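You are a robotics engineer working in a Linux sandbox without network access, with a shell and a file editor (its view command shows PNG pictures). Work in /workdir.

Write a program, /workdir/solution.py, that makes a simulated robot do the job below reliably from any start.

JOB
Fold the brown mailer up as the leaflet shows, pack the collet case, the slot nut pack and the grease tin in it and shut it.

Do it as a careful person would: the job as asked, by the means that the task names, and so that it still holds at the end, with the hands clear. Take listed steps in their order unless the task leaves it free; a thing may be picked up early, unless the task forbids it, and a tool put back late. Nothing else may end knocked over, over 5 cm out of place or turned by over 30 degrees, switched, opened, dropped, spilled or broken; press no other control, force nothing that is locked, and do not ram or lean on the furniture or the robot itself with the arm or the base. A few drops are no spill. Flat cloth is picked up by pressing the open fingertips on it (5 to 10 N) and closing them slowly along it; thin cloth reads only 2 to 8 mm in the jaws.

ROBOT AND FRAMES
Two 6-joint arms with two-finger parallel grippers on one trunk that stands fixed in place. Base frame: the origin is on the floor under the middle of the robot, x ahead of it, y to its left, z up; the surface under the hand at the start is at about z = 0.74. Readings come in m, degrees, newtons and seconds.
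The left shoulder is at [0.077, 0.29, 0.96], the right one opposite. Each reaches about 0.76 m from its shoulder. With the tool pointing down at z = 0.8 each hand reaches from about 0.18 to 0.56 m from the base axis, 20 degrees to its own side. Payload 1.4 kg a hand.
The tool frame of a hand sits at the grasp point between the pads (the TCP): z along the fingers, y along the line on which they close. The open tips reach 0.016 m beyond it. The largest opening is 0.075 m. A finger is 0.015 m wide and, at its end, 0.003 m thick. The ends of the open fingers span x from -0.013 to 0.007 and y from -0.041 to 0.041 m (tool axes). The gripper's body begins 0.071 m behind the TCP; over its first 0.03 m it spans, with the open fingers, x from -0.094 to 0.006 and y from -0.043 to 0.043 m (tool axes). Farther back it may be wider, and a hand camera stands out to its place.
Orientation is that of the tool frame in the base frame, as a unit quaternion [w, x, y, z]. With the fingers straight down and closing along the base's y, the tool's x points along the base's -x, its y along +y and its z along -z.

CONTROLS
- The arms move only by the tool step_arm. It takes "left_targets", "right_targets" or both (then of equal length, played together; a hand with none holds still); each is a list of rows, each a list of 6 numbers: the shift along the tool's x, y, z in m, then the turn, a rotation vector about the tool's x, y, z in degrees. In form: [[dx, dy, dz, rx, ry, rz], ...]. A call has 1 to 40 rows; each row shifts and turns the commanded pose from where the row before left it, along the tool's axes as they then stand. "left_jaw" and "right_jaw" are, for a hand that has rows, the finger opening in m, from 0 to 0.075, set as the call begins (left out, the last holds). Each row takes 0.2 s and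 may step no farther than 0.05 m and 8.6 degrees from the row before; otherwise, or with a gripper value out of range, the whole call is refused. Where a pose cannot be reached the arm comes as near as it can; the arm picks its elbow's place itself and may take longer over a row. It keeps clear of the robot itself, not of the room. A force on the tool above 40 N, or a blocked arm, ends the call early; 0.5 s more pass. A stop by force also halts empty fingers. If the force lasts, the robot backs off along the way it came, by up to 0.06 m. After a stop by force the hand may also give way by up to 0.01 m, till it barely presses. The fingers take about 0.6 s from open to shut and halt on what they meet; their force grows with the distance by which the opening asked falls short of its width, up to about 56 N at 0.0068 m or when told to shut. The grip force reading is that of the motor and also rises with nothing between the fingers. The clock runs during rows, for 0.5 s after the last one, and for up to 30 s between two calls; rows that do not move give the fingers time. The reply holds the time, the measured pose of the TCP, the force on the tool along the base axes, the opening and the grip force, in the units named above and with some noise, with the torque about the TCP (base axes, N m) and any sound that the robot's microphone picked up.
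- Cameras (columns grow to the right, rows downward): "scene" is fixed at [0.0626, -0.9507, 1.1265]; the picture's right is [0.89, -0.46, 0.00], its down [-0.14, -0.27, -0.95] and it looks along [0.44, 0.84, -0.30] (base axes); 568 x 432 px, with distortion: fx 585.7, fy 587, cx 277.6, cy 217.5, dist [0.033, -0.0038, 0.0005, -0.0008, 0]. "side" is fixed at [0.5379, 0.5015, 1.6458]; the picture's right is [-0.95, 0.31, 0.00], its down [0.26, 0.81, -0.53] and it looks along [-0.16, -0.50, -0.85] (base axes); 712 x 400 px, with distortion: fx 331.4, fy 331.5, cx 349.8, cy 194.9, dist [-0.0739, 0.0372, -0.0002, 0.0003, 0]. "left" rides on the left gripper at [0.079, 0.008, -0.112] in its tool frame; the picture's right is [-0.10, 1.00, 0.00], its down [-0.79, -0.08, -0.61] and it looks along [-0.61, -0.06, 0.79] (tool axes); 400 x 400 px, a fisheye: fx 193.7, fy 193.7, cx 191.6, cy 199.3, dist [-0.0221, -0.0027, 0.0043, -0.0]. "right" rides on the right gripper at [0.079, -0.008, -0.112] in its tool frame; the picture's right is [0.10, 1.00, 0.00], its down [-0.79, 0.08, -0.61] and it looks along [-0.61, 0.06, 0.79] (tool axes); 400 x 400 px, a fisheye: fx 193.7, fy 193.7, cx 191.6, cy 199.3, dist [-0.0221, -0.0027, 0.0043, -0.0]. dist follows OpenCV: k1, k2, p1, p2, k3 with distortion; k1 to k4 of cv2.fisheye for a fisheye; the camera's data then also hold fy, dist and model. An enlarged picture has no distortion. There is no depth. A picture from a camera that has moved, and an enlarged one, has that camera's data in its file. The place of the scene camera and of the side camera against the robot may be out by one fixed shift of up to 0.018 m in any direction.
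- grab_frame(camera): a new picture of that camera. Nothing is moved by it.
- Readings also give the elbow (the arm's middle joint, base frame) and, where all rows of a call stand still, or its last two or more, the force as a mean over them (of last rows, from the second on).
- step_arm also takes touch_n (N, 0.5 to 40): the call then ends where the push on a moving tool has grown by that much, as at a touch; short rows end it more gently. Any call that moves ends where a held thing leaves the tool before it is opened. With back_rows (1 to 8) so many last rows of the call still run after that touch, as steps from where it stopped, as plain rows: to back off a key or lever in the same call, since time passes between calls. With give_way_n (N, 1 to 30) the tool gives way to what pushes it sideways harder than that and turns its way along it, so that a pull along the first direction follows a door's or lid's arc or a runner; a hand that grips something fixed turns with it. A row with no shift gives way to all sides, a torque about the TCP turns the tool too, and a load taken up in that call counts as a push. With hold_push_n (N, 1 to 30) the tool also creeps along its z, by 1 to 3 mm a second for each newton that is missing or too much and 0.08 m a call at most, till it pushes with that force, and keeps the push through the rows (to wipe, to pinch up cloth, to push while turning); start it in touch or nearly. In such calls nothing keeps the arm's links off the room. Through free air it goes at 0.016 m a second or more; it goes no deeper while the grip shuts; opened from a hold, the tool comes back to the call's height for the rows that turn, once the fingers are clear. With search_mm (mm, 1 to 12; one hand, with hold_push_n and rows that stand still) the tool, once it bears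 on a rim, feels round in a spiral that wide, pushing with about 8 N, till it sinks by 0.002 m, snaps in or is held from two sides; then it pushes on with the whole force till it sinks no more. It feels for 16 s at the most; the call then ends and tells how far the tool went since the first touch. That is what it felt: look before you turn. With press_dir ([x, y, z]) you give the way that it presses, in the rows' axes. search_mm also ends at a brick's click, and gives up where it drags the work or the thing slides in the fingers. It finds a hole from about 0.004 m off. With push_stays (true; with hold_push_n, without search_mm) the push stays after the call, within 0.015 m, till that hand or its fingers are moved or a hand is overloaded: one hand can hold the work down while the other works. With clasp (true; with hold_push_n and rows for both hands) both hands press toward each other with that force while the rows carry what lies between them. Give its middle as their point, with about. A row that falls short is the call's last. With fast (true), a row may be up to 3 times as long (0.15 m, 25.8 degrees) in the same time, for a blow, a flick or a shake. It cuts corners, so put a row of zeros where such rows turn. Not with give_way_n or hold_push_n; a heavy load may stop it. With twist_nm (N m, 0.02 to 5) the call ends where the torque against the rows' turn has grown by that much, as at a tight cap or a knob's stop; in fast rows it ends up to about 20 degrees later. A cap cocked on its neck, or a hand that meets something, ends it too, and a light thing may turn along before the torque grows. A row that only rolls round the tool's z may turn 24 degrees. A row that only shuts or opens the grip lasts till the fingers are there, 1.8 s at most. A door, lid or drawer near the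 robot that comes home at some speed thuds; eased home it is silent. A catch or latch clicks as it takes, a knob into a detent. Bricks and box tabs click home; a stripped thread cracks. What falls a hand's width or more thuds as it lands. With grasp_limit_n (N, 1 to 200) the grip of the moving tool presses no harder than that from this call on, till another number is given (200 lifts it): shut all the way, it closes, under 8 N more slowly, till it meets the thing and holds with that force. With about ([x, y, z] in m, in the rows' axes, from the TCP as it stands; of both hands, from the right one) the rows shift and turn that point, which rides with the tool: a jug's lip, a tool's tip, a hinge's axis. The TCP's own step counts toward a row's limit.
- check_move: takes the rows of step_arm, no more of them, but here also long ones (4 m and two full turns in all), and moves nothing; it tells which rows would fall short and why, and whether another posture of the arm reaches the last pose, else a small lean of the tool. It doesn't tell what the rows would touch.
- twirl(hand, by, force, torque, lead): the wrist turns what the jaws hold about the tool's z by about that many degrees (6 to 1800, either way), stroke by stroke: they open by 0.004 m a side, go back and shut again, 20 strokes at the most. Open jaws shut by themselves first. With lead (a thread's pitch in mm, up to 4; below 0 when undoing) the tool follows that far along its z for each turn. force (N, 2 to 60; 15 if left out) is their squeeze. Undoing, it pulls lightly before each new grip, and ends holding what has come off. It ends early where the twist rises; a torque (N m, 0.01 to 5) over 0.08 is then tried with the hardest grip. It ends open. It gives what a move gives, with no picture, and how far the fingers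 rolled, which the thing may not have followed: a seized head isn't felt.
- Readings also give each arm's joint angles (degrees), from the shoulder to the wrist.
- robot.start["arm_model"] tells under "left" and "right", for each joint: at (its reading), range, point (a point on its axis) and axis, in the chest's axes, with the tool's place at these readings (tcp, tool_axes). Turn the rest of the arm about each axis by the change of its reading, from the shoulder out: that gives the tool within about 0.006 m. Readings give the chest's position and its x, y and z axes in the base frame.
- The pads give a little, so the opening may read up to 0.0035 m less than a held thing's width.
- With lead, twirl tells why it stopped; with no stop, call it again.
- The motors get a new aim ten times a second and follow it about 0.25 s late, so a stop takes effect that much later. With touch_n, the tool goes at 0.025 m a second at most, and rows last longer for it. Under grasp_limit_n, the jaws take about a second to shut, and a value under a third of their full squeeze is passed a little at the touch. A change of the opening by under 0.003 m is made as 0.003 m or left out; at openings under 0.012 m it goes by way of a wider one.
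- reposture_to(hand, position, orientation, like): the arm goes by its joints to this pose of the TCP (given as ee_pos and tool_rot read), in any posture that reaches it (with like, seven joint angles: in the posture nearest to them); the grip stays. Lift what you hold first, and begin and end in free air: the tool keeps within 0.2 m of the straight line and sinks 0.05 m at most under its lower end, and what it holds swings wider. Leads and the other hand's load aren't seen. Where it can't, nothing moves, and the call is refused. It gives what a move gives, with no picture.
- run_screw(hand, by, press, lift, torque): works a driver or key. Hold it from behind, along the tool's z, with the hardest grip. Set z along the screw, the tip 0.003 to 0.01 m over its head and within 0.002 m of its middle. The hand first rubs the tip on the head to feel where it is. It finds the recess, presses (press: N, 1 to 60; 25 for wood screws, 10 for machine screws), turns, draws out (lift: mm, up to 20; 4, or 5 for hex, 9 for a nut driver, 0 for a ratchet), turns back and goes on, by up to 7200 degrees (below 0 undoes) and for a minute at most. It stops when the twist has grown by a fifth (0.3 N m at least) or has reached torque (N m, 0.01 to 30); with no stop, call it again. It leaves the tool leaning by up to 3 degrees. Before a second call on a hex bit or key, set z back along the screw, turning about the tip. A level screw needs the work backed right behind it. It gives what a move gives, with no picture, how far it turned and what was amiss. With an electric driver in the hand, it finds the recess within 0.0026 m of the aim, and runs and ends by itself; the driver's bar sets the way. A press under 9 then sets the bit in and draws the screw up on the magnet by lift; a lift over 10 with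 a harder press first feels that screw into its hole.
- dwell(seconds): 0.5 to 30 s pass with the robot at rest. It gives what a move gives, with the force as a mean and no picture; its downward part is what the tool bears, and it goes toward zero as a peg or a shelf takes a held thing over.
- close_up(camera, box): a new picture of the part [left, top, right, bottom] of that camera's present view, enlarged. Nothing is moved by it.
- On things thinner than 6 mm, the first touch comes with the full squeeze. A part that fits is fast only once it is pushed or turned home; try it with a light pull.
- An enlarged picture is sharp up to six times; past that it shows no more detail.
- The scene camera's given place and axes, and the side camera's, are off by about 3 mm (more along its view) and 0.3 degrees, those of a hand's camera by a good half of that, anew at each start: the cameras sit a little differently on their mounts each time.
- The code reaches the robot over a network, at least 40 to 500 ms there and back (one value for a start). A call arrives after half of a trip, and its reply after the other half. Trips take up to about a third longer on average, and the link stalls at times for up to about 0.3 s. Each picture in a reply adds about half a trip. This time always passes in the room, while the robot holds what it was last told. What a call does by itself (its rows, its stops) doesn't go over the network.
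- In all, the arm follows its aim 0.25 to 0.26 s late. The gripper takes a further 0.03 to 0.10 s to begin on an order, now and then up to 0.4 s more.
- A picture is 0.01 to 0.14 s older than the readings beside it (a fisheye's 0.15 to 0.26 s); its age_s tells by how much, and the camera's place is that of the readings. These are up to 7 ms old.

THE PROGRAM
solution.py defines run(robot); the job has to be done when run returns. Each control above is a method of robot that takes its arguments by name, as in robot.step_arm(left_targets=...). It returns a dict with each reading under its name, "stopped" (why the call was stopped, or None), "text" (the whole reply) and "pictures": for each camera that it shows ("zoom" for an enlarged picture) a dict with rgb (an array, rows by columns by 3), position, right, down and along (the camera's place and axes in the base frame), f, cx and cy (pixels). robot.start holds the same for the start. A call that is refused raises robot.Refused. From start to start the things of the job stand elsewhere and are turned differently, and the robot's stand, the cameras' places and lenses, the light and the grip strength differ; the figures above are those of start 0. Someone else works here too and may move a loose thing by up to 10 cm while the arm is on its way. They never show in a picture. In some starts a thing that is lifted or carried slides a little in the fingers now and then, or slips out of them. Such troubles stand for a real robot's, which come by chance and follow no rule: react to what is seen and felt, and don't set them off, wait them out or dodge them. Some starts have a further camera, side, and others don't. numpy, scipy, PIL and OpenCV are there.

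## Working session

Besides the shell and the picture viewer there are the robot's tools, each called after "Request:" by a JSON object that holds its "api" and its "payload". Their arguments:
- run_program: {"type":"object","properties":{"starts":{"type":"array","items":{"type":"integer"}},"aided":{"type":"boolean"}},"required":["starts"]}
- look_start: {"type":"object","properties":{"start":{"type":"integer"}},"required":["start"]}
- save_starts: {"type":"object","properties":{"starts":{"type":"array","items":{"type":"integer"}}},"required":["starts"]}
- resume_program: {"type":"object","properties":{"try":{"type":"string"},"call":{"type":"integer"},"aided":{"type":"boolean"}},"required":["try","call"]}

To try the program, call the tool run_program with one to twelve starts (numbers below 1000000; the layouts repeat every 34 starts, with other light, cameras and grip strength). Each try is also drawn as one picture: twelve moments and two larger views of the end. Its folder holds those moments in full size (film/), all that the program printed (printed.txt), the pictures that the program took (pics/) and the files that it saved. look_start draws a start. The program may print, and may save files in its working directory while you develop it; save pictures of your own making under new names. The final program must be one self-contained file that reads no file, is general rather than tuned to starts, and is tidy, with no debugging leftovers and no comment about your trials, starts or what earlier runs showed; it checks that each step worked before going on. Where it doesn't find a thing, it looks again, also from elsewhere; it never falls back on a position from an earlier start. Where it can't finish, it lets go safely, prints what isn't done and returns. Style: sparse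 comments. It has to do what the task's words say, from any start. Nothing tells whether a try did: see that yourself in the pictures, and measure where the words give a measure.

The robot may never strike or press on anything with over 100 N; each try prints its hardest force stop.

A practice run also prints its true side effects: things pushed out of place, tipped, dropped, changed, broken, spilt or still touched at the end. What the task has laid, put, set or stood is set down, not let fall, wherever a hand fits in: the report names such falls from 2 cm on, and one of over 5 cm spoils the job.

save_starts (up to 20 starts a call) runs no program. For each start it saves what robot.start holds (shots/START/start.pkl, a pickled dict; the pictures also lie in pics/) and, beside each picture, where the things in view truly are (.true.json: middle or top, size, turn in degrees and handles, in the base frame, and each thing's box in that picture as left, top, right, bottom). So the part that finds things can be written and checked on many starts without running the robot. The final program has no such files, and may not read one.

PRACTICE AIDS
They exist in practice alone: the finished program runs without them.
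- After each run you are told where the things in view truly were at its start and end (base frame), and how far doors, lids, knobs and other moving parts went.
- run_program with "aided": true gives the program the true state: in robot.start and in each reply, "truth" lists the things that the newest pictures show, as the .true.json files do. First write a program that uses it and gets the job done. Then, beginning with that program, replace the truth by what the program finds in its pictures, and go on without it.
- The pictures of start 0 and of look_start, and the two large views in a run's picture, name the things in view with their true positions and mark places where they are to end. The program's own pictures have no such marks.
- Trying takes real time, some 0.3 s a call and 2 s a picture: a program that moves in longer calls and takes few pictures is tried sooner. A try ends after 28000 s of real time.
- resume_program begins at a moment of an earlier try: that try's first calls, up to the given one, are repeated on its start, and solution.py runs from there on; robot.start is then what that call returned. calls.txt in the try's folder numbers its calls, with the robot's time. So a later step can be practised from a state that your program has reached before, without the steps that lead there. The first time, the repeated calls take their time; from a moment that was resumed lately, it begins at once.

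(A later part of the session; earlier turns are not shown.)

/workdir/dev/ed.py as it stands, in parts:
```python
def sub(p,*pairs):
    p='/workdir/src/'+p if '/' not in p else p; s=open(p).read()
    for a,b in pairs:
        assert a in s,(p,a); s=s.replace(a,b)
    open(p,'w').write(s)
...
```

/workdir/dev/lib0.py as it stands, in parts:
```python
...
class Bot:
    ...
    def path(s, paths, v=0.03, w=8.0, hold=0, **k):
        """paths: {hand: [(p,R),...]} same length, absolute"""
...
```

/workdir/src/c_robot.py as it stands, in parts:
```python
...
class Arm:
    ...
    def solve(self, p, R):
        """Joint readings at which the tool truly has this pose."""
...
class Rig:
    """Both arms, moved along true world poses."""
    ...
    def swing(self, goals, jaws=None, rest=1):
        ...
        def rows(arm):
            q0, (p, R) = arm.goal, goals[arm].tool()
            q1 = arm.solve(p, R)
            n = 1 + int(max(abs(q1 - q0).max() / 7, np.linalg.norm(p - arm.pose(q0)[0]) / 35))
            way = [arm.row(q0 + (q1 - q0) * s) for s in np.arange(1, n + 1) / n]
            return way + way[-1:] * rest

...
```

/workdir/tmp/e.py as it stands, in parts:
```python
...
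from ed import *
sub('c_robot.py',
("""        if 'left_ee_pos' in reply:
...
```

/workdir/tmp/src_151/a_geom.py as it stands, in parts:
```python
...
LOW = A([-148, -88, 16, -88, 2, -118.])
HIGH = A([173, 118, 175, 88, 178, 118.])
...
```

Request:
{"api": "resume_program", "payload": {"try": "154_start239", "call": 623, "aided": true}}

```text
start 239: the program ran to its end; ended at 921 s after 235 calls; force stops 0; side effects: none; picture: runs/155_start239/film.png
truly, at the start (base frame, m): brown mailer middle [0.347, -0.02, 0.741], turned -66.0 degrees; collet case middle [0.295, -0.468, 0.75], turned 141.0 degrees; brown mailer inside top [0.351, -0.019, 0.743], turned -66.0 degrees; slot nut pack middle [0.256, -0.348, 0.751], turned 100.0 degrees; grease tin middle [0.246, 0.261, 0.749], turned -39.0 degrees; brown mailer right front ear middle [0.321, -0.156, 0.741], turned to -0.0 degrees (shut 90.0, open 0.0); brown mailer left front ear middle [0.229, 0.051, 0.741], turned to -0.0 degrees (shut 90.0, open 0.0); brown mailer right inner wall middle [0.42, -0.184, 0.741], turned to 0.0 degrees (shut 90.0, open 0.0); brown mailer left outer wall middle [0.298, 0.089, 0.741], turned to -0.0 degrees (shut 90.0, open 0.0); brown mailer right wall top middle [0.408, -0.157, 0.741], turned to 0.0 degrees (shut 90.0, open 0.0); brown mailer left wall top middle [0.286, 0.117, 0.741], turned to 0.0 degrees (shut 90.0, open 0.0); brown mailer right outer wall middle [0.396, -0.13, 0.741], turned to -0.0 degrees (shut 90.0, open 0.0); brown mailer front wall middle [0.274, -0.053, 0.741], turned to 0.0 degrees (shut 90.0, open 0.0); brown mailer left inner wall middle [0.274, 0.143, 0.741], turned to 0.0 degrees (shut 90.0, open 0.0); brown mailer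 left back ear middle [0.373, 0.115, 0.741], turned to 0.0 degrees (shut 90.0, open 0.0); brown mailer back wall middle [0.421, 0.012, 0.741], turned to -0.0 degrees (shut 90.0, open 0.0)
truly, at the end (base frame, m): brown mailer middle [0.401, 0.031, 0.741], turned -91.0 degrees; collet case middle [0.396, -0.022, 0.753], turned 179.0 degrees; brown mailer inside top [0.405, 0.031, 0.743], turned -91.0 degrees; slot nut pack middle [0.393, 0.078, 0.754], turned -179.0 degrees; grease tin middle [0.389, 0.033, 0.752], turned -130.0 degrees; brown mailer left lid wing middle [0.457, 0.131, 0.848], turned to 3.4 degrees (shut 90.0, open 0.0); brown mailer right lid wing middle [0.453, -0.072, 0.848], turned to 1.0 degrees (shut 90.0, open 0.0); brown mailer left wall top middle [0.403, 0.121, 0.795], turned to 82.5 degrees (shut 90.0, open 0.0); brown mailer right wall top middle [0.399, -0.059, 0.795], turned to 89.0 degrees (shut 90.0, open 0.0); brown mailer tuck flap middle [0.456, 0.03, 0.922], turned to 0.1 degrees (shut 90.0, open 0.0); brown mailer left back ear middle [0.434, 0.12, 0.767], turned to 89.5 degrees (shut 90.0, open 0.0); brown mailer left outer wall middle [0.403, 0.124, 0.768], turned to 89.5 degrees (shut 90.0, open 0.0); brown mailer left inner wall middle [0.403, 0.117, 0.769], turned to 96.7 degrees (shut 90.0, open 0.0); brown mailer right back ear middle [0.429, -0.06, 0.767], turned to 89.5 degrees (shut 90.0, open 0.0); brown mailer right outer wall middle [0.398, -0.063, 0.768], turned to 89.5 degrees (shut 90.0, open 0.0); brown mailer left front ear middle [0.372, 0.122, 0.767], turned to 89.5 degrees (shut 90.0, open 0.0)
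truly, parts that move: brown mailer right front ear turns from 90 (shut) to 0 (open) degrees: -0 at the start, -10.5 to 144.2 on the way, 89.5 at the end; brown mailer left front ear turns from 90 (shut) to 0 (open) degrees: -0 at the start, -5.1 to 145.4 on the way, 89.5 at the end; brown mailer right inner wall turns from 90 (shut) to 0 (open) degrees: 0 at the start, 0 to 111.3 on the way, 90.2 at the end; brown mailer left outer wall turns from 90 (shut) to 0 (open) degrees: -0 at the start, -4.4 to 90.7 on the way, 89.5 at the end; brown mailer right wall top turns from 90 (shut) to 0 (open) degrees: 0 at the start, 0 to 90.6 on the way, 89 at the end; brown mailer left wall top turns from 90 (shut) to 0 (open) degrees: 0 at the start, -0.3 to 98.8 on the way, 82.5 at the end; brown mailer right outer wall turns from 90 (shut) to 0 (open) degrees: -0 at the start, -0.2 to 90.5 on the way, 89.5 at the end; brown mailer front wall turns from 90 (shut) to 0 (open) degrees: 0 at the start, 0 to 139.7 on the way, 89.4 at the end
[858] grease tin shown 577 | 401,31 y-91.4 t0 
[858] {'coll': ([53, -4, 13], 0), 'slot': ([-47, -9, 14], 0), 'grea': ([-2, -12, 12], 0)} | 401,31 y-91.4 t0 
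== saved p at call 858 t=921
```

```bash
cd /workdir && cut -c1-170 runs/155_start239/log.txt | head -34
```

```text
[633] seen [392.8  33.7 -91. ] err [-8.2  2.7  0.4] lid=0/3 topR=89/80 innerR=90/99
[633] collet case shown 70 | 401,31 y-91.4 t0 back=89 beL=90 wingL=3 outerL=90 topL=82 innerL=97 beR=90 outerR=90 topR=89 innerR=90
[640] collet [ 289.  -463.5] err [-6.   4.5] 0
  [642] text: right hand short: row 3 (row 3: the arm would meet the robot's body; short by 0.003 m and 1.0 degrees)
picking up the collet case: a pose is out of reach
  [643] text: right hand would fall short: row 1 (row 1: the arm would meet the robot's body; short by 0.01 m and 3.0 degrees; no clear posture reaches the last pose from
  [644] text: right hand would fall short: row 1 (row 1: the arm would meet the robot's body; short by 0.01 m and 3.0 degrees; no clear posture reaches the last pose from
  [645] text: right hand would fall short: row 1 (row 1: the arm would meet the robot's body; short by 0.01 m and 3.0 degrees; no clear posture reaches the last pose from
  [646] text: right hand would fall short: row 1 (row 1: the arm would meet the robot's body; short by 0.01 m and 3.0 degrees; no clear posture reaches the last pose from
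[650] collet [ 289.  -465.5] err [-6.   2.5] 1
[661] collet [ 290.  -464.5] err [-5.   3.5] 1
681 step [8] r F[ 1  0 -1] p[ 323 -435   71] q[-26  15 123  42  80 -99]
[682] collet [ 320. -424.] err [-4.  3.] -2
684 step [16] r F[-2  1 -1] p[ 394 -169  239] q[ 7 16 87 65 62  5]
686 step [7, 7] l F[-2  0  0] p[435 241 192] q[-4 28 80 65 60 -4] r F[-2  0  0] p[ 464 -168  189] q[ 6 33 74 62 62  4]
[688] seen [393.7  32.8 -91.1] err [-7.3  1.8  0.3] lid=0/3 topR=89/80 innerR=90/99
[688] collet case shown 60 | 401,31 y-91.4 t0 
690 step [6] l F[2 0 0] p[302 329 208] q[ -5   4 103  72  90  -5]
692 step [4] r F[ 0 -1  0] p[ 391 -171  238] q[ 6 15 88 64 62  5]
694 step [18] r F[0 0 1] p[ 315 -432   67] q[ -35   18  121   47   66 -107]
[695] collet [ 319.5 -424. ] err [-4.5  3. ] -0
697 step [3] r F[-1  0  0] p[ 312 -433   36] q[ -36   23  123   42   66 -109]
699 step [2] r F[1 0 0] p[ 314 -436   35] q[ -36   23  123   41   66 -110]
  [709] text: right hand short: row 3 (row 3: joint 6 at its end (1 is at the shoulder); short by 0.009 m and 0.0 degrees)
carrying the collet case: a pose is out of reach
[720] collet [ 353.5 -156.9] err [-6.5  3.1] 1
[729] seen [392.8  33.4 -91. ] err [-8.2  2.4  0.4] topL=82/79 topR=89/79 innerR=90/100
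[729] collet case shown 801 | 401,31 y-91.4 t0 
[734] collet [ 353.  -157.4] err [-7.   2.6] 1
[762] down at [-54  -5   3] F [ 0  1 -4] w41.6 | 401,31 y-91.5 t0 front=89 feL=90 feR=90
[772] seen [393.   33.4 -91.1] err [-8.   2.4  0.3] topL=82/79 innerL=97/100 topR=89/79
[772] collet case shown 336 | 401,31 y-91.4 t0 
[772] {'coll': ([53, -4, 13], 0), 'slot': ([382, -136, 11], 0), 'grea': ([-332, -141, 9], 0)} | 401,31 y-91.4 t0 
[772] slot nut pack shown 79 | 401,31 y-91.4 t0 
```

```bash
cd /workdir && python3 - <<'EOF'
import sys; sys.path.insert(0,'dev')
from ed import *
sub('c_robot.py', ("            q1 = arm.solve(p, R)\n", "            q1 = np.clip(arm.solve(p, R), LOW + 1.5, HIGH - 1.5)\n"))
EOF
dev/b.sh dev/x4.py
```

```text
ok
```

Request:
{"api": "run_program", "payload": {"starts": [272,275,281,282,283,284,286,287,288,289,290,310], "aided": true}}

```text
start 272: the program ran to its end; ended at 949 s after 806 calls; force stops 0; side effects: none; picture: runs/156_start272/film.png
truly, at the start (base frame, m): brown mailer middle [0.486, 0.077, 0.741], turned 42.0 degrees; collet case middle [0.41, -0.392, 0.75], turned -61.0 degrees; brown mailer inside top [0.484, 0.08, 0.743], turned 42.0 degrees; slot nut pack middle [0.381, -0.187, 0.751], turned 89.0 degrees; grease tin middle [0.581, 0.349, 0.749], turned -111.0 degrees; brown mailer lid middle [0.379, 0.195, 0.741], turned to -0.0 degrees (shut 90.0, open 0.0); brown mailer left lid wing middle [0.303, 0.128, 0.741], turned to 0.0 degrees (shut 90.0, open 0.0); brown mailer tuck flap middle [0.328, 0.251, 0.741], turned to -0.0 degrees (shut 90.0, open 0.0); brown mailer back wall middle [0.432, 0.137, 0.741], turned to -0.0 degrees (shut 90.0, open 0.0); brown mailer left inner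 wall middle [0.354, -0.043, 0.741], turned to 0.0 degrees (shut 90.0, open 0.0); brown mailer left back ear middle [0.349, 0.059, 0.741], turned to 0.0 degrees (shut 90.0, open 0.0); brown mailer left wall top middle [0.375, -0.024, 0.741], turned to 0.0 degrees (shut 90.0, open 0.0); brown mailer right lid wing middle [0.453, 0.264, 0.741], turned to 0.0 degrees (shut 90.0, open 0.0); brown mailer left outer wall middle [0.398, -0.004, 0.741], turned to -0.0 degrees (shut 90.0, open 0.0); brown mailer left front ear middle [0.456, -0.058, 0.741], turned to -0.0 degrees (shut 90.0, open 0.0); brown mailer right back ear middle [0.517, 0.212, 0.741], turned to 0.0 degrees (shut 90.0, open 0.0)
truly, at the end (base frame, m): brown mailer middle [0.391, 0.049, 0.741], turned -86.0 degrees; collet case middle [0.392, -0.002, 0.753], turned 8.0 degrees; brown mailer inside top [0.395, 0.049, 0.743], turned -86.0 degrees; slot nut pack middle [0.39, 0.096, 0.754], turned 2.0 degrees; grease tin middle [0.381, 0.04, 0.752], turned -113.0 degrees; brown mailer left wall top middle [0.385, 0.139, 0.795], turned to 80.6 degrees (shut 90.0, open 0.0); brown mailer left front ear middle [0.354, 0.137, 0.767], turned to 89.5 degrees (shut 90.0, open 0.0); brown mailer left outer wall middle [0.385, 0.142, 0.768], turned to 89.5 degrees (shut 90.0, open 0.0); brown mailer left inner wall middle [0.385, 0.135, 0.77], turned to 98.5 degrees (shut 90.0, open 0.0); brown mailer left lid wing middle [0.386, 0.131, 0.773], turned to 88.8 degrees (shut 90.0, open 0.0); brown mailer left back ear middle [0.415, 0.141, 0.766], turned to 89.5 degrees (shut 90.0, open 0.0); leaflet middle [0.606, -0.426, 0.873], turned -98.0 degrees; brown mailer right wall top middle [0.398, -0.041, 0.795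], turned to 89.6 degrees (shut 90.0, open 0.0); brown mailer right front ear middle [0.367, -0.043, 0.767], turned to 89.5 degrees (shut 90.0, open 0.0); brown mailer right outer wall middle [0.398, -0.044, 0.768], turned to 89.5 degrees (shut 90.0, open 0.0); brown mailer right inner wall middle [0.398, -0.037, 0.769], turned to 89.6 degrees (shut 90.0, open 0.0)
truly, parts that move: brown mailer lid turns from 90 (shut) to 0 (open) degrees: -0 at the start, -1 to 91.1 on the way, 91.1 at the end; brown mailer left lid wing turns from 90 (shut) to 0 (open) degrees: 0 at the start, -6.9 to 89.4 on the way, 88.8 at the end; brown mailer tuck flap turns from 90 (shut) to 0 (open) degrees: -0 at the start, -0 to 128.1 on the way, 88.4 at the end; brown mailer back wall turns from 90 (shut) to 0 (open) degrees: -0 at the start, -0 to 91.5 on the way, 91.4 at the end; brown mailer left inner wall turns from 90 (shut) to 0 (open) degrees: 0 at the start, 0 to 100.2 on the way, 98.5 at the end; brown mailer left back ear turns from 90 (shut) to 0 (open) degrees: 0 at the start, -4.1 to 131.7 on the way, 89.5 at the end; brown mailer left wall top turns from 90 (shut) to 0 (open) degrees: 0 at the start, 0 to 98.7 on the way, 80.6 at the end; brown mailer right lid wing turns from 90 (shut) to 0 (open) degrees: 0 at the start, 0 to 91.7 on the way, 88.8 at the end
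[794] off | 391,49 y-86.3 t0 
[798] seen [396.2  34.3 -88.1] err [  5.2 -14.7  -2.1] lid=91/83 topR=90/80 innerR=90/99
== saved z at call 798 t=942

start 275: the program ran to its end; ended at 1147 s after 852 calls; force stops 0; side effects: none; picture: runs/156_start275/film.png
truly, at the start (base frame, m): brown mailer middle [0.487, -0.063, 0.741], turned -45.0 degrees; collet case middle [0.449, -0.235, 0.75], turned 55.0 degrees; brown mailer inside top [0.49, -0.06, 0.743], turned -45.0 degrees; slot nut pack middle [0.445, -0.448, 0.751], turned 28.0 degrees; grease tin middle [0.465, 0.199, 0.749], turned -141.0 degrees; brown mailer left inner wall middle [0.361, 0.063, 0.741], turned to 0.0 degrees (shut 90.0, open 0.0); brown mailer left wall top middle [0.381, 0.043, 0.741], turned to 0.0 degrees (shut 90.0, open 0.0); brown mailer left front ear middle [0.351, -0.039, 0.741], turned to -0.0 degrees (shut 90.0, open 0.0); brown mailer left outer wall middle [0.402, 0.022, 0.741], turned to -0.0 degrees (shut 90.0, open 0.0); brown mailer front wall middle [0.43, -0.12, 0.741], turned to 0.0 degrees (shut 90.0, open 0.0); brown mailer left back ear middle [0.463, 0.073, 0.741], turned to 0.0 degrees (shut 90.0, open 0.0); brown mailer right front ear middle [0.511, -0.2, 0.741], turned to -0.0 degrees (shut 90.0, open 0.0); brown mailer right outer wall middle [0.572, -0.148, 0.741], turned to -0.0 degrees (shut 90.0, open 0.0); brown mailer left lid wing middle [0.529, 0.122, 0.741], turned to 0.0 degrees (shut 90.0, open 0.0); brown mailer back wall middle [0.544, -0.006, 0.741], turned to -0.0 degrees (shut 90.0, open 0.0); brown mailer right wall top middle [0.593, -0.169, 0.741], turned to 0.0 degrees (shut 90.0, open 0.0)
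truly, at the end (base frame, m): brown mailer middle [0.393, 0.029, 0.741], turned -86.0 degrees; collet case middle [0.398, -0.023, 0.753], turned 4.0 degrees; brown mailer inside top [0.397, 0.029, 0.743], turned -86.0 degrees; slot nut pack middle [0.389, 0.079, 0.754], turned -3.0 degrees; grease tin middle [0.383, 0.022, 0.752], turned -138.0 degrees; brown mailer left wall top middle [0.387, 0.119, 0.795], turned to 81.8 degrees (shut 90.0, open 0.0); brown mailer left front ear middle [0.356, 0.117, 0.767], turned to 89.5 degrees (shut 90.0, open 0.0); brown mailer left outer wall middle [0.387, 0.122, 0.768], turned to 89.5 degrees (shut 90.0, open 0.0); brown mailer left inner wall middle [0.388, 0.115, 0.769], turned to 97.3 degrees (shut 90.0, open 0.0); brown mailer left lid wing middle [0.388, 0.111, 0.773], turned to 88.8 degrees (shut 90.0, open 0.0); brown mailer left back ear middle [0.417, 0.121, 0.766], turned to 89.5 degrees (shut 90.0, open 0.0); brown mailer right wall top middle [0.399, -0.061, 0.794], turned to 90.9 degrees (shut 90.0, open 0.0); brown mailer right front ear middle [0.368, -0.063, 0.767], turned to 89.5 degrees (shut 90.0, open 0.0); brown mailer right outer wall middle [0.399, -0.064, 0.768], turned to 89.5 degrees (shut 90.0, open 0.0); brown mailer right inner wall middle [0.399, -0.057, 0.768], turned to 88.3 degrees (shut 90.0, open 0.0); brown mailer right lid wing middle [0.399, -0.053, 0.773], turned to 88.8 degrees (shut 90.0, open 0.0)
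truly, parts that move: brown mailer left inner wall turns from 90 (shut) to 0 (open) degrees: 0 at the start, -0.1 to 108.4 on the way, 97.3 at the end; brown mailer left wall top turns from 90 (shut) to 0 (open) degrees: 0 at the start, 0 to 98.6 on the way, 81.8 at the end; brown mailer left front ear turns from 90 (shut) to 0 (open) degrees: -0 at the start, -5.1 to 142.9 on the way, 89.5 at the end; brown mailer left outer wall turns from 90 (shut) to 0 (open) degrees: -0 at the start, -3.7 to 90.5 on the way, 89.5 at the end; brown mailer front wall turns from 90 (shut) to 0 (open) degrees: 0 at the start, 0 to 139.4 on the way, 89.1 at the end; brown mailer left back ear turns from 90 (shut) to 0 (open) degrees: 0 at the start, -4.9 to 133.9 on the way, 89.5 at the end; brown mailer right front ear turns from 90 (shut) to 0 (open) degrees: -0 at the start, -9.9 to 144.9 on the way, 89.5 at the end; brown mailer right outer wall turns from 90 (shut) to 0 (open) degrees: -0 at the start, -0.2 to 90.5 on the way, 89.5 at the end
[840] off | 393,29 y-86.3 t0 
[844] seen [395.9  31.3 -85.6] err [2.9 2.3 0.8] lid=91/83 topR=91/80 innerR=88/99
== saved z at call 844 t=1138

start 281: the program ran to its end; ended at 986 s after 756 calls; force stops 0; side effects: none; picture: runs/156_start281/film.png
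truly, at the start (base frame, m): brown mailer middle [0.358, 0.008, 0.741], turned -91.0 degrees; collet case middle [0.331, -0.247, 0.75], turned 106.0 degrees; brown mailer inside top [0.362, 0.008, 0.743], turned -91.0 degrees; slot nut pack middle [0.457, -0.354, 0.751], turned -76.0 degrees; grease tin middle [0.347, 0.286, 0.749], turned -118.0 degrees; brown mailer front wall middle [0.278, 0.01, 0.741], turned to 0.0 degrees (shut 90.0, open 0.0); brown mailer left front ear middle [0.281, 0.123, 0.741], turned to -0.0 degrees (shut 90.0, open 0.0); brown mailer left outer wall middle [0.361, 0.128, 0.741], turned to -0.0 degrees (shut 90.0, open 0.0); brown mailer left wall top middle [0.361, 0.158, 0.741], turned to 0.0 degrees (shut 90.0, open 0.0); brown mailer left inner wall middle [0.362, 0.187, 0.741], turned to 0.0 degrees (shut 90.0, open 0.0); brown mailer right front ear middle [0.276, -0.104, 0.741], turned to -0.0 degrees (shut 90.0, open 0.0); brown mailer right wall top middle [0.354, -0.142, 0.741], turned to 0.0 degrees (shut 90.0, open 0.0); brown mailer right inner wall middle [0.354, -0.171, 0.741], turned to 0.0 degrees (shut 90.0, open 0.0); brown mailer right outer wall middle [0.355, -0.112, 0.741], turned to -0.0 degrees (shut 90.0, open 0.0); brown mailer back wall middle [0.438, 0.006, 0.741], turned to -0.0 degrees (shut 90.0, open 0.0); brown mailer left back ear middle [0.44, 0.12, 0.741], turned to 0.0 degrees (shut 90.0, open 0.0)
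truly, at the end (base frame, m): brown mailer middle [0.404, 0.028, 0.741], turned -86.0 degrees; collet case middle [0.402, -0.024, 0.753], turned -177.0 degrees; brown mailer inside top [0.408, 0.028, 0.743], turned -86.0 degrees; slot nut pack middle [0.396, 0.082, 0.754], turned -4.0 degrees; grease tin middle [0.393, 0.03, 0.752], turned -109.0 degrees; brown mailer left wall top middle [0.397, 0.118, 0.795], turned to 83.9 degrees (shut 90.0, open 0.0); brown mailer left front ear middle [0.367, 0.116, 0.767], turned to 89.5 degrees (shut 90.0, open 0.0); brown mailer left outer wall middle [0.397, 0.121, 0.768], turned to 89.5 degrees (shut 90.0, open 0.0); brown mailer left inner wall middle [0.398, 0.114, 0.769], turned to 95.4 degrees (shut 90.0, open 0.0); brown mailer left lid wing middle [0.398, 0.11, 0.773], turned to 88.8 degrees (shut 90.0, open 0.0); brown mailer left back ear middle [0.427, 0.12, 0.766], turned to 89.5 degrees (shut 90.0, open 0.0); brown mailer right wall top middle [0.41, -0.062, 0.795], turned to 85.1 degrees (shut 90.0, open 0.0); brown mailer right front ear middle [0.379, -0.064, 0.767], turned to 89.5 degrees (shut 90.0, open 0.0); brown mailer right outer wall middle [0.41, -0.065, 0.768], turned to 89.5 degrees (shut 90.0, open 0.0); brown mailer right inner wall middle [0.41, -0.058, 0.769], turned to 94.1 degrees (shut 90.0, open 0.0); brown mailer right lid wing middle [0.41, -0.054, 0.773], turned to 88.8 degrees (shut 90.0, open 0.0)
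truly, parts that move: brown mailer front wall turns from 90 (shut) to 0 (open) degrees: 0 at the start, 0 to 139.4 on the way, 89.1 at the end; brown mailer left front ear turns from 90 (shut) to 0 (open) degrees: -0 at the start, -5.4 to 145.7 on the way, 89.5 at the end; brown mailer left outer wall turns from 90 (shut) to 0 (open) degrees: -0 at the start, -4.1 to 90.5 on the way, 89.5 at the end; brown mailer left wall top turns from 90 (shut) to 0 (open) degrees: 0 at the start, -0.5 to 98.5 on the way, 83.9 at the end; brown mailer left inner wall turns from 90 (shut) to 0 (open) degrees: 0 at the start, -0.4 to 107.5 on the way, 95.4 at the end; brown mailer right front ear turns from 90 (shut) to 0 (open) degrees: -0 at the start, -9.8 to 142.4 on the way, 89.5 at the end; brown mailer right wall top turns from 90 (shut) to 0 (open) degrees: 0 at the start, -0.3 to 86.5 on the way, 85.1 at the end; brown mailer right inner wall turns from 90 (shut) to 0 (open) degrees: 0 at the start, -0.3 to 109.4 on the way, 94.1 at the end
[744] off | 404,28 y-85.7 t0 
[748] seen [397.3  27.2 -85.8] err [-6.7 -0.8  0.2] lid=91/83 topL=84/80 innerL=95/99 topR=85/80 innerR=94/99
== saved z at call 748 t=978

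start 282: the program ran to its end; ended at 1230 s after 873 calls; force stops 1, the hardest at 40 N; side effects: none; picture: runs/156_start282/film.png
truly, at the start (base frame, m): brown mailer middle [0.462, 0.123, 0.741], turned 64.0 degrees; collet case middle [0.329, -0.218, 0.75], turned -178.0 degrees; brown mailer inside top [0.458, 0.125, 0.743], turned 64.0 degrees; slot nut pack middle [0.427, -0.278, 0.751], turned 33.0 degrees; grease tin middle [0.36, 0.404, 0.749], turned 18.0 degrees; brown mailer lid middle [0.318, 0.192, 0.741], turned to -0.0 degrees (shut 90.0, open 0.0); brown mailer back wall middle [0.389, 0.158, 0.741], turned to -0.0 degrees (shut 90.0, open 0.0); brown mailer left inner wall middle [0.384, -0.038, 0.741], turned to 0.0 degrees (shut 90.0, open 0.0); brown mailer right lid wing middle [0.361, 0.284, 0.741], turned to 0.0 degrees (shut 90.0, open 0.0); brown mailer tuck flap middle [0.25, 0.225, 0.741], turned to -0.0 degrees (shut 90.0, open 0.0); brown mailer left wall top middle [0.396, -0.012, 0.741], turned to 0.0 degrees (shut 90.0, open 0.0); brown mailer left lid wing middle [0.273, 0.102, 0.741], turned to 0.0 degrees (shut 90.0, open 0.0); brown mailer right back ear middle [0.44, 0.259, 0.741], turned to 0.0 degrees (shut 90.0, open 0.0); brown mailer left back ear middle [0.341, 0.055, 0.741], turned to 0.0 degrees (shut 90.0, open 0.0); brown mailer left outer wall middle [0.409, 0.015, 0.741], turned to -0.0 degrees (shut 90.0, open 0.0); brown mailer right outer wall middle [0.514, 0.231, 0.741], turned to -0.0 degrees (shut 90.0, open 0.0)
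truly, at the end (base frame, m): brown mailer middle [0.402, 0.025, 0.741], turned -91.0 degrees; collet case middle [0.397, -0.024, 0.753], turned -180.0 degrees; slot nut pack middle [0.4, 0.07, 0.754], turned 0.0 degrees; grease tin middle [0.395, 0.027, 0.752], turned 68.0 degrees; brown mailer left wall top middle [0.403, 0.116, 0.795], turned to 82.9 degrees (shut 90.0, open 0.0); brown mailer left front ear middle [0.372, 0.116, 0.767], turned to 89.5 degrees (shut 90.0, open 0.0); brown mailer left outer wall middle [0.403, 0.119, 0.768], turned to 89.5 degrees (shut 90.0, open 0.0); brown mailer left inner wall middle [0.403, 0.112, 0.769], turned to 96.3 degrees (shut 90.0, open 0.0); brown mailer left lid wing middle [0.403, 0.108, 0.773], turned to 88.8 degrees (shut 90.0, open 0.0); brown mailer left back ear middle [0.433, 0.115, 0.766], turned to 89.5 degrees (shut 90.0, open 0.0); leaflet middle [0.589, -0.382, 0.873], turned -91.0 degrees; brown mailer right wall top middle [0.4, -0.065, 0.794], turned to 92.8 degrees (shut 90.0, open 0.0); brown mailer right outer wall middle [0.4, -0.068, 0.768], turned to 89.5 degrees (shut 90.0, open 0.0); brown mailer right inner wall middle [0.4, -0.061, 0.768], turned to 86.4 degrees (shut 90.0, open 0.0); brown mailer right lid wing middle [0.4, -0.057, 0.773], turned to 88.7 degrees (shut 90.0, open 0.0); brown mailer right back ear middle [0.43, -0.065, 0.766], turned to 89.5 degrees (shut 90.0, open 0.0)
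truly, parts that move: brown mailer lid turns from 90 (shut) to 0 (open) degrees: -0 at the start, -0.6 to 91.1 on the way, 91.1 at the end; brown mailer back wall turns from 90 (shut) to 0 (open) degrees: -0 at the start, -0.1 to 91.5 on the way, 91.4 at the end; brown mailer left inner wall turns from 90 (shut) to 0 (open) degrees: 0 at the start, -0.1 to 111.6 on the way, 96.3 at the end; brown mailer right lid wing turns from 90 (shut) to 0 (open) degrees: 0 at the start, 0 to 89.5 on the way, 88.7 at the end; brown mailer tuck flap turns from 90 (shut) to 0 (open) degrees: -0 at the start, -0 to 133 on the way, 88.4 at the end; brown mailer left wall top turns from 90 (shut) to 0 (open) degrees: 0 at the start, -0.2 to 90.6 on the way, 82.9 at the end; brown mailer left lid wing turns from 90 (shut) to 0 (open) degrees: 0 at the start, -6.5 to 92.9 on the way, 88.8 at the end; brown mailer right back ear turns from 90 (shut) to 0 (open) degrees: 0 at the start, -0.7 to 133.9 on the way, 89.5 at the end
[861] off | 402,25 y-90.6 t0 
[865] seen [398.9  28.4 -90.1] err [-3.1  3.4  0.8] lid=91/83 topR=93/79 innerR=86/100
== saved z at call 865 t=1220

start 283: the program ran to its end; ended at 1344 s after 944 calls; force stops 1, the hardest at 40 N; side effects: none; picture: runs/156_start283/film.png
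truly, at the start (base frame, m): brown mailer middle [0.483, -0.013, 0.741], turned 4.0 degrees; collet case middle [0.341, -0.343, 0.75], turned -128.0 degrees; brown mailer inside top [0.483, -0.009, 0.743], turned 4.0 degrees; slot nut pack middle [0.43, -0.34, 0.751], turned 120.0 degrees; grease tin middle [0.393, 0.303, 0.749], turned 60.0 degrees; brown mailer left lid wing middle [0.372, 0.141, 0.741], turned to 0.0 degrees (shut 90.0, open 0.0); brown mailer left back ear middle [0.365, 0.059, 0.741], turned to 0.0 degrees (shut 90.0, open 0.0); brown mailer left wall top middle [0.334, -0.022, 0.741], turned to -0.0 degrees (shut 90.0, open 0.0); brown mailer left inner wall middle [0.305, -0.024, 0.741], turned to -0.0 degrees (shut 90.0, open 0.0); brown mailer left outer wall middle [0.364, -0.02, 0.741], turned to -0.0 degrees (shut 90.0, open 0.0); brown mailer lid middle [0.473, 0.147, 0.741], turned to -0.0 degrees (shut 90.0, open 0.0); brown mailer back wall middle [0.478, 0.068, 0.741], turned to -0.0 degrees (shut 90.0, open 0.0); brown mailer tuck flap middle [0.469, 0.222, 0.741], turned to -0.0 degrees (shut 90.0, open 0.0); brown mailer left front ear middle [0.375, -0.099, 0.741], turned to -0.0 degrees (shut 90.0, open 0.0); brown mailer right lid wing middle [0.574, 0.154, 0.741], turned to 0.0 degrees (shut 90.0, open 0.0); brown mailer front wall middle [0.488, -0.093, 0.741], turned to 0.0 degrees (shut 90.0, open 0.0)
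truly, at the end (base frame, m): brown mailer middle [0.396, 0.039, 0.741], turned -91.0 degrees; collet case middle [0.391, -0.013, 0.753], turned 179.0 degrees; brown mailer inside top [0.4, 0.039, 0.743], turned -91.0 degrees; slot nut pack middle [0.393, 0.093, 0.754], turned 175.0 degrees; grease tin middle [0.383, 0.043, 0.752], turned 65.0 degrees; brown mailer left wall top middle [0.397, 0.129, 0.795], turned to 82.1 degrees (shut 90.0, open 0.0); brown mailer left front ear middle [0.366, 0.13, 0.767], turned to 89.5 degrees (shut 90.0, open 0.0); brown mailer left outer wall middle [0.397, 0.133, 0.768], turned to 89.5 degrees (shut 90.0, open 0.0); brown mailer left inner wall middle [0.397, 0.126, 0.769], turned to 97.0 degrees (shut 90.0, open 0.0); brown mailer left lid wing middle [0.397, 0.122, 0.773], turned to 88.8 degrees (shut 90.0, open 0.0); brown mailer left back ear middle [0.427, 0.129, 0.766], turned to 89.5 degrees (shut 90.0, open 0.0); brown mailer right wall top middle [0.394, -0.051, 0.795], turned to 89.7 degrees (shut 90.0, open 0.0); brown mailer right front ear middle [0.363, -0.05, 0.767], turned to 89.5 degrees (shut 90.0, open 0.0); brown mailer right outer wall middle [0.394, -0.054, 0.768], turned to 89.5 degrees (shut 90.0, open 0.0); brown mailer lid middle [0.396, 0.039, 0.792], turned to 91.2 degrees (shut 90.0, open 0.0); brown mailer front wall middle [0.341, 0.04, 0.768], turned to 89.1 degrees (shut 90.0, open 0.0)
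truly, parts that move: brown mailer left lid wing turns from 90 (shut) to 0 (open) degrees: 0 at the start, -7.9 to 91.2 on the way, 88.8 at the end; brown mailer left back ear turns from 90 (shut) to 0 (open) degrees: 0 at the start, -3.9 to 133 on the way, 89.5 at the end; brown mailer left wall top turns from 90 (shut) to 0 (open) degrees: -0 at the start, -0.1 to 89.9 on the way, 82.1 at the end; brown mailer left inner wall turns from 90 (shut) to 0 (open) degrees: -0 at the start, -0 to 107.8 on the way, 97 at the end; brown mailer left outer wall turns from 90 (shut) to 0 (open) degrees: -0 at the start, -2.4 to 90.5 on the way, 89.5 at the end; brown mailer lid turns from 90 (shut) to 0 (open) degrees: -0 at the start, -1.2 to 91.2 on the way, 91.2 at the end; brown mailer back wall turns from 90 (shut) to 0 (open) degrees: -0 at the start, -0.1 to 91.4 on the way, 91.3 at the end; brown mailer tuck flap turns from 90 (shut) to 0 (open) degrees: -0 at the start, -0.1 to 116.8 on the way, 88.3 at the end
[932] off | 396,39 y-90.6 t0 
[936] seen [401.9  36.4 -91.5] err [ 5.9 -2.6 -0.6] lid=91/83 topL=82/79 topR=90/81 innerR=90/99
== saved z at call 936 t=1334

start 284: the program ran to its end; ended at 920 s after 805 calls; force stops 0; side effects: none; picture: runs/156_start284/film.png
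truly, at the start (base frame, m): brown mailer middle [0.456, 0.07, 0.741], turned -55.0 degrees; collet case middle [0.56, -0.201, 0.75], turned 151.0 degrees; brown mailer inside top [0.459, 0.073, 0.743], turned -55.0 degrees; slot nut pack middle [0.517, -0.304, 0.751], turned -126.0 degrees; grease tin middle [0.515, 0.345, 0.749], turned -48.0 degrees; brown mailer left front ear middle [0.326, 0.117, 0.741], turned to -0.0 degrees (shut 90.0, open 0.0); brown mailer left outer wall middle [0.387, 0.168, 0.741], turned to -0.0 degrees (shut 90.0, open 0.0); brown mailer left wall top middle [0.37, 0.193, 0.741], turned to 0.0 degrees (shut 90.0, open 0.0); brown mailer left inner wall middle [0.353, 0.217, 0.741], turned to 0.0 degrees (shut 90.0, open 0.0); brown mailer front wall middle [0.391, 0.024, 0.741], turned to 0.0 degrees (shut 90.0, open 0.0); brown mailer left back ear middle [0.455, 0.209, 0.741], turned to 0.0 degrees (shut 90.0, open 0.0); brown mailer back wall middle [0.522, 0.117, 0.741], turned to -0.0 degrees (shut 90.0, open 0.0); brown mailer right front ear middle [0.457, -0.068, 0.741], turned to -0.0 degrees (shut 90.0, open 0.0); brown mailer left lid wing middle [0.529, 0.246, 0.741], turned to 0.0 degrees (shut 90.0, open 0.0); brown mailer right outer wall middle [0.525, -0.028, 0.741], turned to -0.0 degrees (shut 90.0, open 0.0); brown mailer lid middle [0.586, 0.162, 0.741], turned to -0.0 degrees (shut 90.0, open 0.0)
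truly, at the end (base frame, m): brown mailer middle [0.396, 0.025, 0.741], turned -88.0 degrees; collet case middle [0.396, -0.025, 0.753], turned -178.0 degrees; brown mailer inside top [0.4, 0.025, 0.743], turned -88.0 degrees; slot nut pack middle [0.39, 0.08, 0.754], turned 175.0 degrees; grease tin middle [0.385, 0.029, 0.752], turned -46.0 degrees; brown mailer left wall top middle [0.393, 0.115, 0.795], turned to 80.4 degrees (shut 90.0, open 0.0); brown mailer left front ear middle [0.362, 0.114, 0.767], turned to 89.5 degrees (shut 90.0, open 0.0); brown mailer left outer wall middle [0.393, 0.119, 0.768], turned to 89.5 degrees (shut 90.0, open 0.0); brown mailer left inner wall middle [0.393, 0.112, 0.77], turned to 98.8 degrees (shut 90.0, open 0.0); brown mailer left lid wing middle [0.393, 0.108, 0.773], turned to 88.8 degrees (shut 90.0, open 0.0); brown mailer left back ear middle [0.423, 0.116, 0.766], turned to 89.5 degrees (shut 90.0, open 0.0); brown mailer right wall top middle [0.399, -0.065, 0.794], turned to 91.7 degrees (shut 90.0, open 0.0); brown mailer right front ear middle [0.368, -0.066, 0.767], turned to 89.5 degrees (shut 90.0, open 0.0); brown mailer right outer wall middle [0.399, -0.068, 0.768], turned to 89.5 degrees (shut 90.0, open 0.0); brown mailer right inner wall middle [0.398, -0.061, 0.768], turned to 87.6 degrees (shut 90.0, open 0.0); brown mailer right lid wing middle [0.398, -0.057, 0.773], turned to 88.7 degrees (shut 90.0, open 0.0)
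truly, parts that move: brown mailer left front ear turns from 90 (shut) to 0 (open) degrees: -0 at the start, -5.3 to 144.7 on the way, 89.5 at the end; brown mailer left outer wall turns from 90 (shut) to 0 (open) degrees: -0 at the start, -2.4 to 90.5 on the way, 89.5 at the end; brown mailer left wall top turns from 90 (shut) to 0 (open) degrees: 0 at the start, -0.1 to 89.8 on the way, 80.4 at the end; brown mailer left inner wall turns from 90 (shut) to 0 (open) degrees: 0 at the start, 0 to 99.9 on the way, 98.8 at the end; brown mailer front wall turns from 90 (shut) to 0 (open) degrees: 0 at the start, 0 to 139.6 on the way, 89.1 at the end; brown mailer left back ear turns from 90 (shut) to 0 (open) degrees: 0 at the start, -4.8 to 137.5 on the way, 89.5 at the end; brown mailer back wall turns from 90 (shut) to 0 (open) degrees: -0 at the start, -0 to 91.5 on the way, 91.4 at the end; brown mailer right front ear turns from 90 (shut) to 0 (open) degrees: -0 at the start, -10.3 to 144.1 on the way, 89.5 at the end
[793] off | 396,25 y-88.2 t0 
[797] seen [392.3  23.8 -88.2] err [-3.7 -1.2 -0. ] lid=91/82 topR=92/80 innerR=88/99
== saved z at call 797 t=913

start 286: the program ran to its end; ended at 982 s after 894 calls; force stops 0; side effects: none; picture: runs/156_start286/film.png
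truly, at the start (base frame, m): brown mailer middle [0.471, 0.086, 0.741], turned -106.0 degrees; collet case middle [0.407, -0.242, 0.75], turned 123.0 degrees; brown mailer inside top [0.474, 0.085, 0.743], turned -106.0 degrees; slot nut pack middle [0.565, -0.134, 0.751], turned -53.0 degrees; grease tin middle [0.515, 0.403, 0.749], turned 63.0 degrees; brown mailer right front ear middle [0.363, -0.002, 0.741], turned to -0.0 degrees (shut 90.0, open 0.0); brown mailer right inner wall middle [0.421, -0.087, 0.741], turned to 0.0 degrees (shut 90.0, open 0.0); brown mailer right wall top middle [0.429, -0.058, 0.741], turned to 0.0 degrees (shut 90.0, open 0.0); brown mailer right outer wall middle [0.438, -0.03, 0.741], turned to -0.0 degrees (shut 90.0, open 0.0); brown mailer front wall middle [0.393, 0.108, 0.741], turned to 0.0 degrees (shut 90.0, open 0.0); brown mailer left front ear middle [0.426, 0.217, 0.741], turned to -0.0 degrees (shut 90.0, open 0.0); brown mailer left outer wall middle [0.504, 0.201, 0.741], turned to -0.0 degrees (shut 90.0, open 0.0); brown mailer right back ear middle [0.516, -0.045, 0.741], turned to 0.0 degrees (shut 90.0, open 0.0); brown mailer left wall top middle [0.512, 0.23, 0.741], turned to 0.0 degrees (shut 90.0, open 0.0); brown mailer left inner wall middle [0.52, 0.258, 0.741], turned to 0.0 degrees (shut 90.0, open 0.0); brown mailer back wall middle [0.548, 0.064, 0.741], turned to -0.0 degrees (shut 90.0, open 0.0)
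truly, at the end (base frame, m): brown mailer middle [0.402, 0.028, 0.741], turned -91.0 degrees; collet case middle [0.4, -0.025, 0.753], turned 179.0 degrees; brown mailer inside top [0.406, 0.028, 0.743], turned -91.0 degrees; slot nut pack middle [0.403, 0.08, 0.754], turned -6.0 degrees; brown mailer left wall top middle [0.403, 0.118, 0.795], turned to 82.9 degrees (shut 90.0, open 0.0); brown mailer left front ear middle [0.372, 0.118, 0.767], turned to 89.5 degrees (shut 90.0, open 0.0); brown mailer left outer wall middle [0.403, 0.121, 0.768], turned to 89.5 degrees (shut 90.0, open 0.0); brown mailer left inner wall middle [0.403, 0.114, 0.769], turned to 96.3 degrees (shut 90.0, open 0.0); brown mailer left lid wing middle [0.403, 0.11, 0.773], turned to 88.8 degrees (shut 90.0, open 0.0); brown mailer left back ear middle [0.433, 0.117, 0.766], turned to 89.5 degrees (shut 90.0, open 0.0); brown mailer right wall top middle [0.401, -0.063, 0.794], turned to 92.7 degrees (shut 90.0, open 0.0); brown mailer right front ear middle [0.37, -0.062, 0.767], turned to 89.5 degrees (shut 90.0, open 0.0); brown mailer right outer wall middle [0.401, -0.066, 0.768], turned to 89.5 degrees (shut 90.0, open 0.0); brown mailer right inner wall middle [0.401, -0.059, 0.768], turned to 86.5 degrees (shut 90.0, open 0.0); brown mailer lid middle [0.402, 0.028, 0.792], turned to 91.2 degrees (shut 90.0, open 0.0); brown mailer right lid wing middle [0.401, -0.055, 0.773], turned to 88.7 degrees (shut 90.0, open 0.0)
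truly, parts that move: brown mailer right front ear turns from 90 (shut) to 0 (open) degrees: -0 at the start, -9.9 to 143.8 on the way, 89.5 at the end; brown mailer right inner wall turns from 90 (shut) to 0 (open) degrees: 0 at the start, -0.2 to 109.8 on the way, 86.5 at the end; brown mailer right wall top turns from 90 (shut) to 0 (open) degrees: 0 at the start, -0.3 to 94.1 on the way, 92.7 at the end; brown mailer right outer wall turns from 90 (shut) to 0 (open) degrees: -0 at the start, -0 to 90.5 on the way, 89.5 at the end; brown mailer front wall turns from 90 (shut) to 0 (open) degrees: 0 at the start, 0 to 139.4 on the way, 89.1 at the end; brown mailer left front ear turns from 90 (shut) to 0 (open) degrees: -0 at the start, -5.3 to 143.4 on the way, 89.5 at the end; brown mailer left outer wall turns from 90 (shut) to 0 (open) degrees: -0 at the start, -7 to 90.5 on the way, 89.5 at the end; brown mailer right back ear turns from 90 (shut) to 0 (open) degrees: 0 at the start, -0.9 to 136.5 on the way, 89.5 at the end
[882] off | 402,28 y-90.6 t0 
[886] seen [398.5  36.  -89.2] err [-3.5  8.   1.6] lid=91/83 innerL=96/99 topR=93/77 innerR=86/100
== saved z at call 886 t=975

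start 287: the program ran to its end; ended at 968 s after 873 calls; force stops 1, the hardest at 40 N; side effects: none; picture: runs/156_start287/film.png
truly, at the start (base frame, m): brown mailer middle [0.421, -0.093, 0.741], turned 23.0 degrees; collet case middle [0.416, -0.319, 0.75], turned 101.0 degrees; brown mailer inside top [0.419, -0.089, 0.743], turned 23.0 degrees; slot nut pack middle [0.337, -0.385, 0.751], turned 91.0 degrees; grease tin middle [0.332, 0.259, 0.749], turned 2.0 degrees; brown mailer left front ear middle [0.347, -0.21, 0.741], turned to -0.0 degrees (shut 90.0, open 0.0); brown mailer left wall top middle [0.283, -0.151, 0.741], turned to -0.0 degrees (shut 90.0, open 0.0); brown mailer left outer wall middle [0.31, -0.139, 0.741], turned to -0.0 degrees (shut 90.0, open 0.0); brown mailer left inner wall middle [0.256, -0.162, 0.741], turned to -0.0 degrees (shut 90.0, open 0.0); brown mailer left lid wing middle [0.265, 0.016, 0.741], turned to 0.0 degrees (shut 90.0, open 0.0); brown mailer lid middle [0.359, 0.054, 0.741], turned to -0.0 degrees (shut 90.0, open 0.0); brown mailer tuck flap middle [0.33, 0.123, 0.741], turned to -0.0 degrees (shut 90.0, open 0.0); brown mailer front wall middle [0.452, -0.167, 0.741], turned to 0.0 degrees (shut 90.0, open 0.0); brown mailer left back ear middle [0.286, -0.064, 0.741], turned to 0.0 degrees (shut 90.0, open 0.0); brown mailer back wall middle [0.39, -0.019, 0.741], turned to -0.0 degrees (shut 90.0, open 0.0); brown mailer right lid wing middle [0.452, 0.094, 0.741], turned to 0.0 degrees (shut 90.0, open 0.0)
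truly, at the end (base frame, m): brown mailer middle [0.408, 0.029, 0.741], turned -86.0 degrees; collet case middle [0.41, -0.025, 0.753], turned -174.0 degrees; brown mailer inside top [0.412, 0.03, 0.743], turned -86.0 degrees; slot nut pack middle [0.398, 0.083, 0.754], turned 178.0 degrees; grease tin middle [0.393, 0.029, 0.752], turned 14.0 degrees; brown mailer left wall top middle [0.402, 0.119, 0.795], turned to 81.5 degrees (shut 90.0, open 0.0); brown mailer left front ear middle [0.371, 0.117, 0.767], turned to 89.5 degrees (shut 90.0, open 0.0); brown mailer left outer wall middle [0.401, 0.123, 0.768], turned to 89.5 degrees (shut 90.0, open 0.0); brown mailer left inner wall middle [0.402, 0.116, 0.769], turned to 97.6 degrees (shut 90.0, open 0.0); brown mailer left lid wing middle [0.402, 0.112, 0.773], turned to 88.8 degrees (shut 90.0, open 0.0); brown mailer left back ear middle [0.431, 0.121, 0.766], turned to 89.5 degrees (shut 90.0, open 0.0); brown mailer right wall top middle [0.414, -0.061, 0.794], turned to 93.4 degrees (shut 90.0, open 0.0); brown mailer right front ear middle [0.383, -0.063, 0.767], turned to 89.5 degrees (shut 90.0, open 0.0); brown mailer right outer wall middle [0.414, -0.064, 0.768], turned to 89.5 degrees (shut 90.0, open 0.0); brown mailer right inner wall middle [0.413, -0.057, 0.768], turned to 85.9 degrees (shut 90.0, open 0.0); brown mailer right lid wing middle [0.413, -0.053, 0.773], turned to 88.7 degrees (shut 90.0, open 0.0)
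truly, parts that move: brown mailer left front ear turns from 90 (shut) to 0 (open) degrees: -0 at the start, -6 to 141.7 on the way, 89.5 at the end; brown mailer left wall top turns from 90 (shut) to 0 (open) degrees: -0 at the start, -0 to 98.8 on the way, 81.5 at the end; brown mailer left outer wall turns from 90 (shut) to 0 (open) degrees: -0 at the start, -2.3 to 90.7 on the way, 89.5 at the end; brown mailer left inner wall turns from 90 (shut) to 0 (open) degrees: -0 at the start, -0 to 109.1 on the way, 97.6 at the end; brown mailer left lid wing turns from 90 (shut) to 0 (open) degrees: 0 at the start, -6.9 to 90.1 on the way, 88.8 at the end; brown mailer lid turns from 90 (shut) to 0 (open) degrees: -0 at the start, -1.6 to 91.1 on the way, 91.1 at the end; brown mailer tuck flap turns from 90 (shut) to 0 (open) degrees: -0 at the start, -0.1 to 117.5 on the way, 88.4 at the end; brown mailer front wall turns from 90 (shut) to 0 (open) degrees: 0 at the start, -0.1 to 139.3 on the way, 89 at the end
[861] off | 408,29 y-85.7 t0 
[865] seen [397.3  21.3 -87.8] err [-10.7  -7.7  -1.8] lid=91/83 topR=93/79 innerR=86/100
== saved z at call 865 t=962

start 288: the program ran to its end; ended at 937 s after 833 calls; force stops 0; side effects: none; picture: runs/156_start288/film.png
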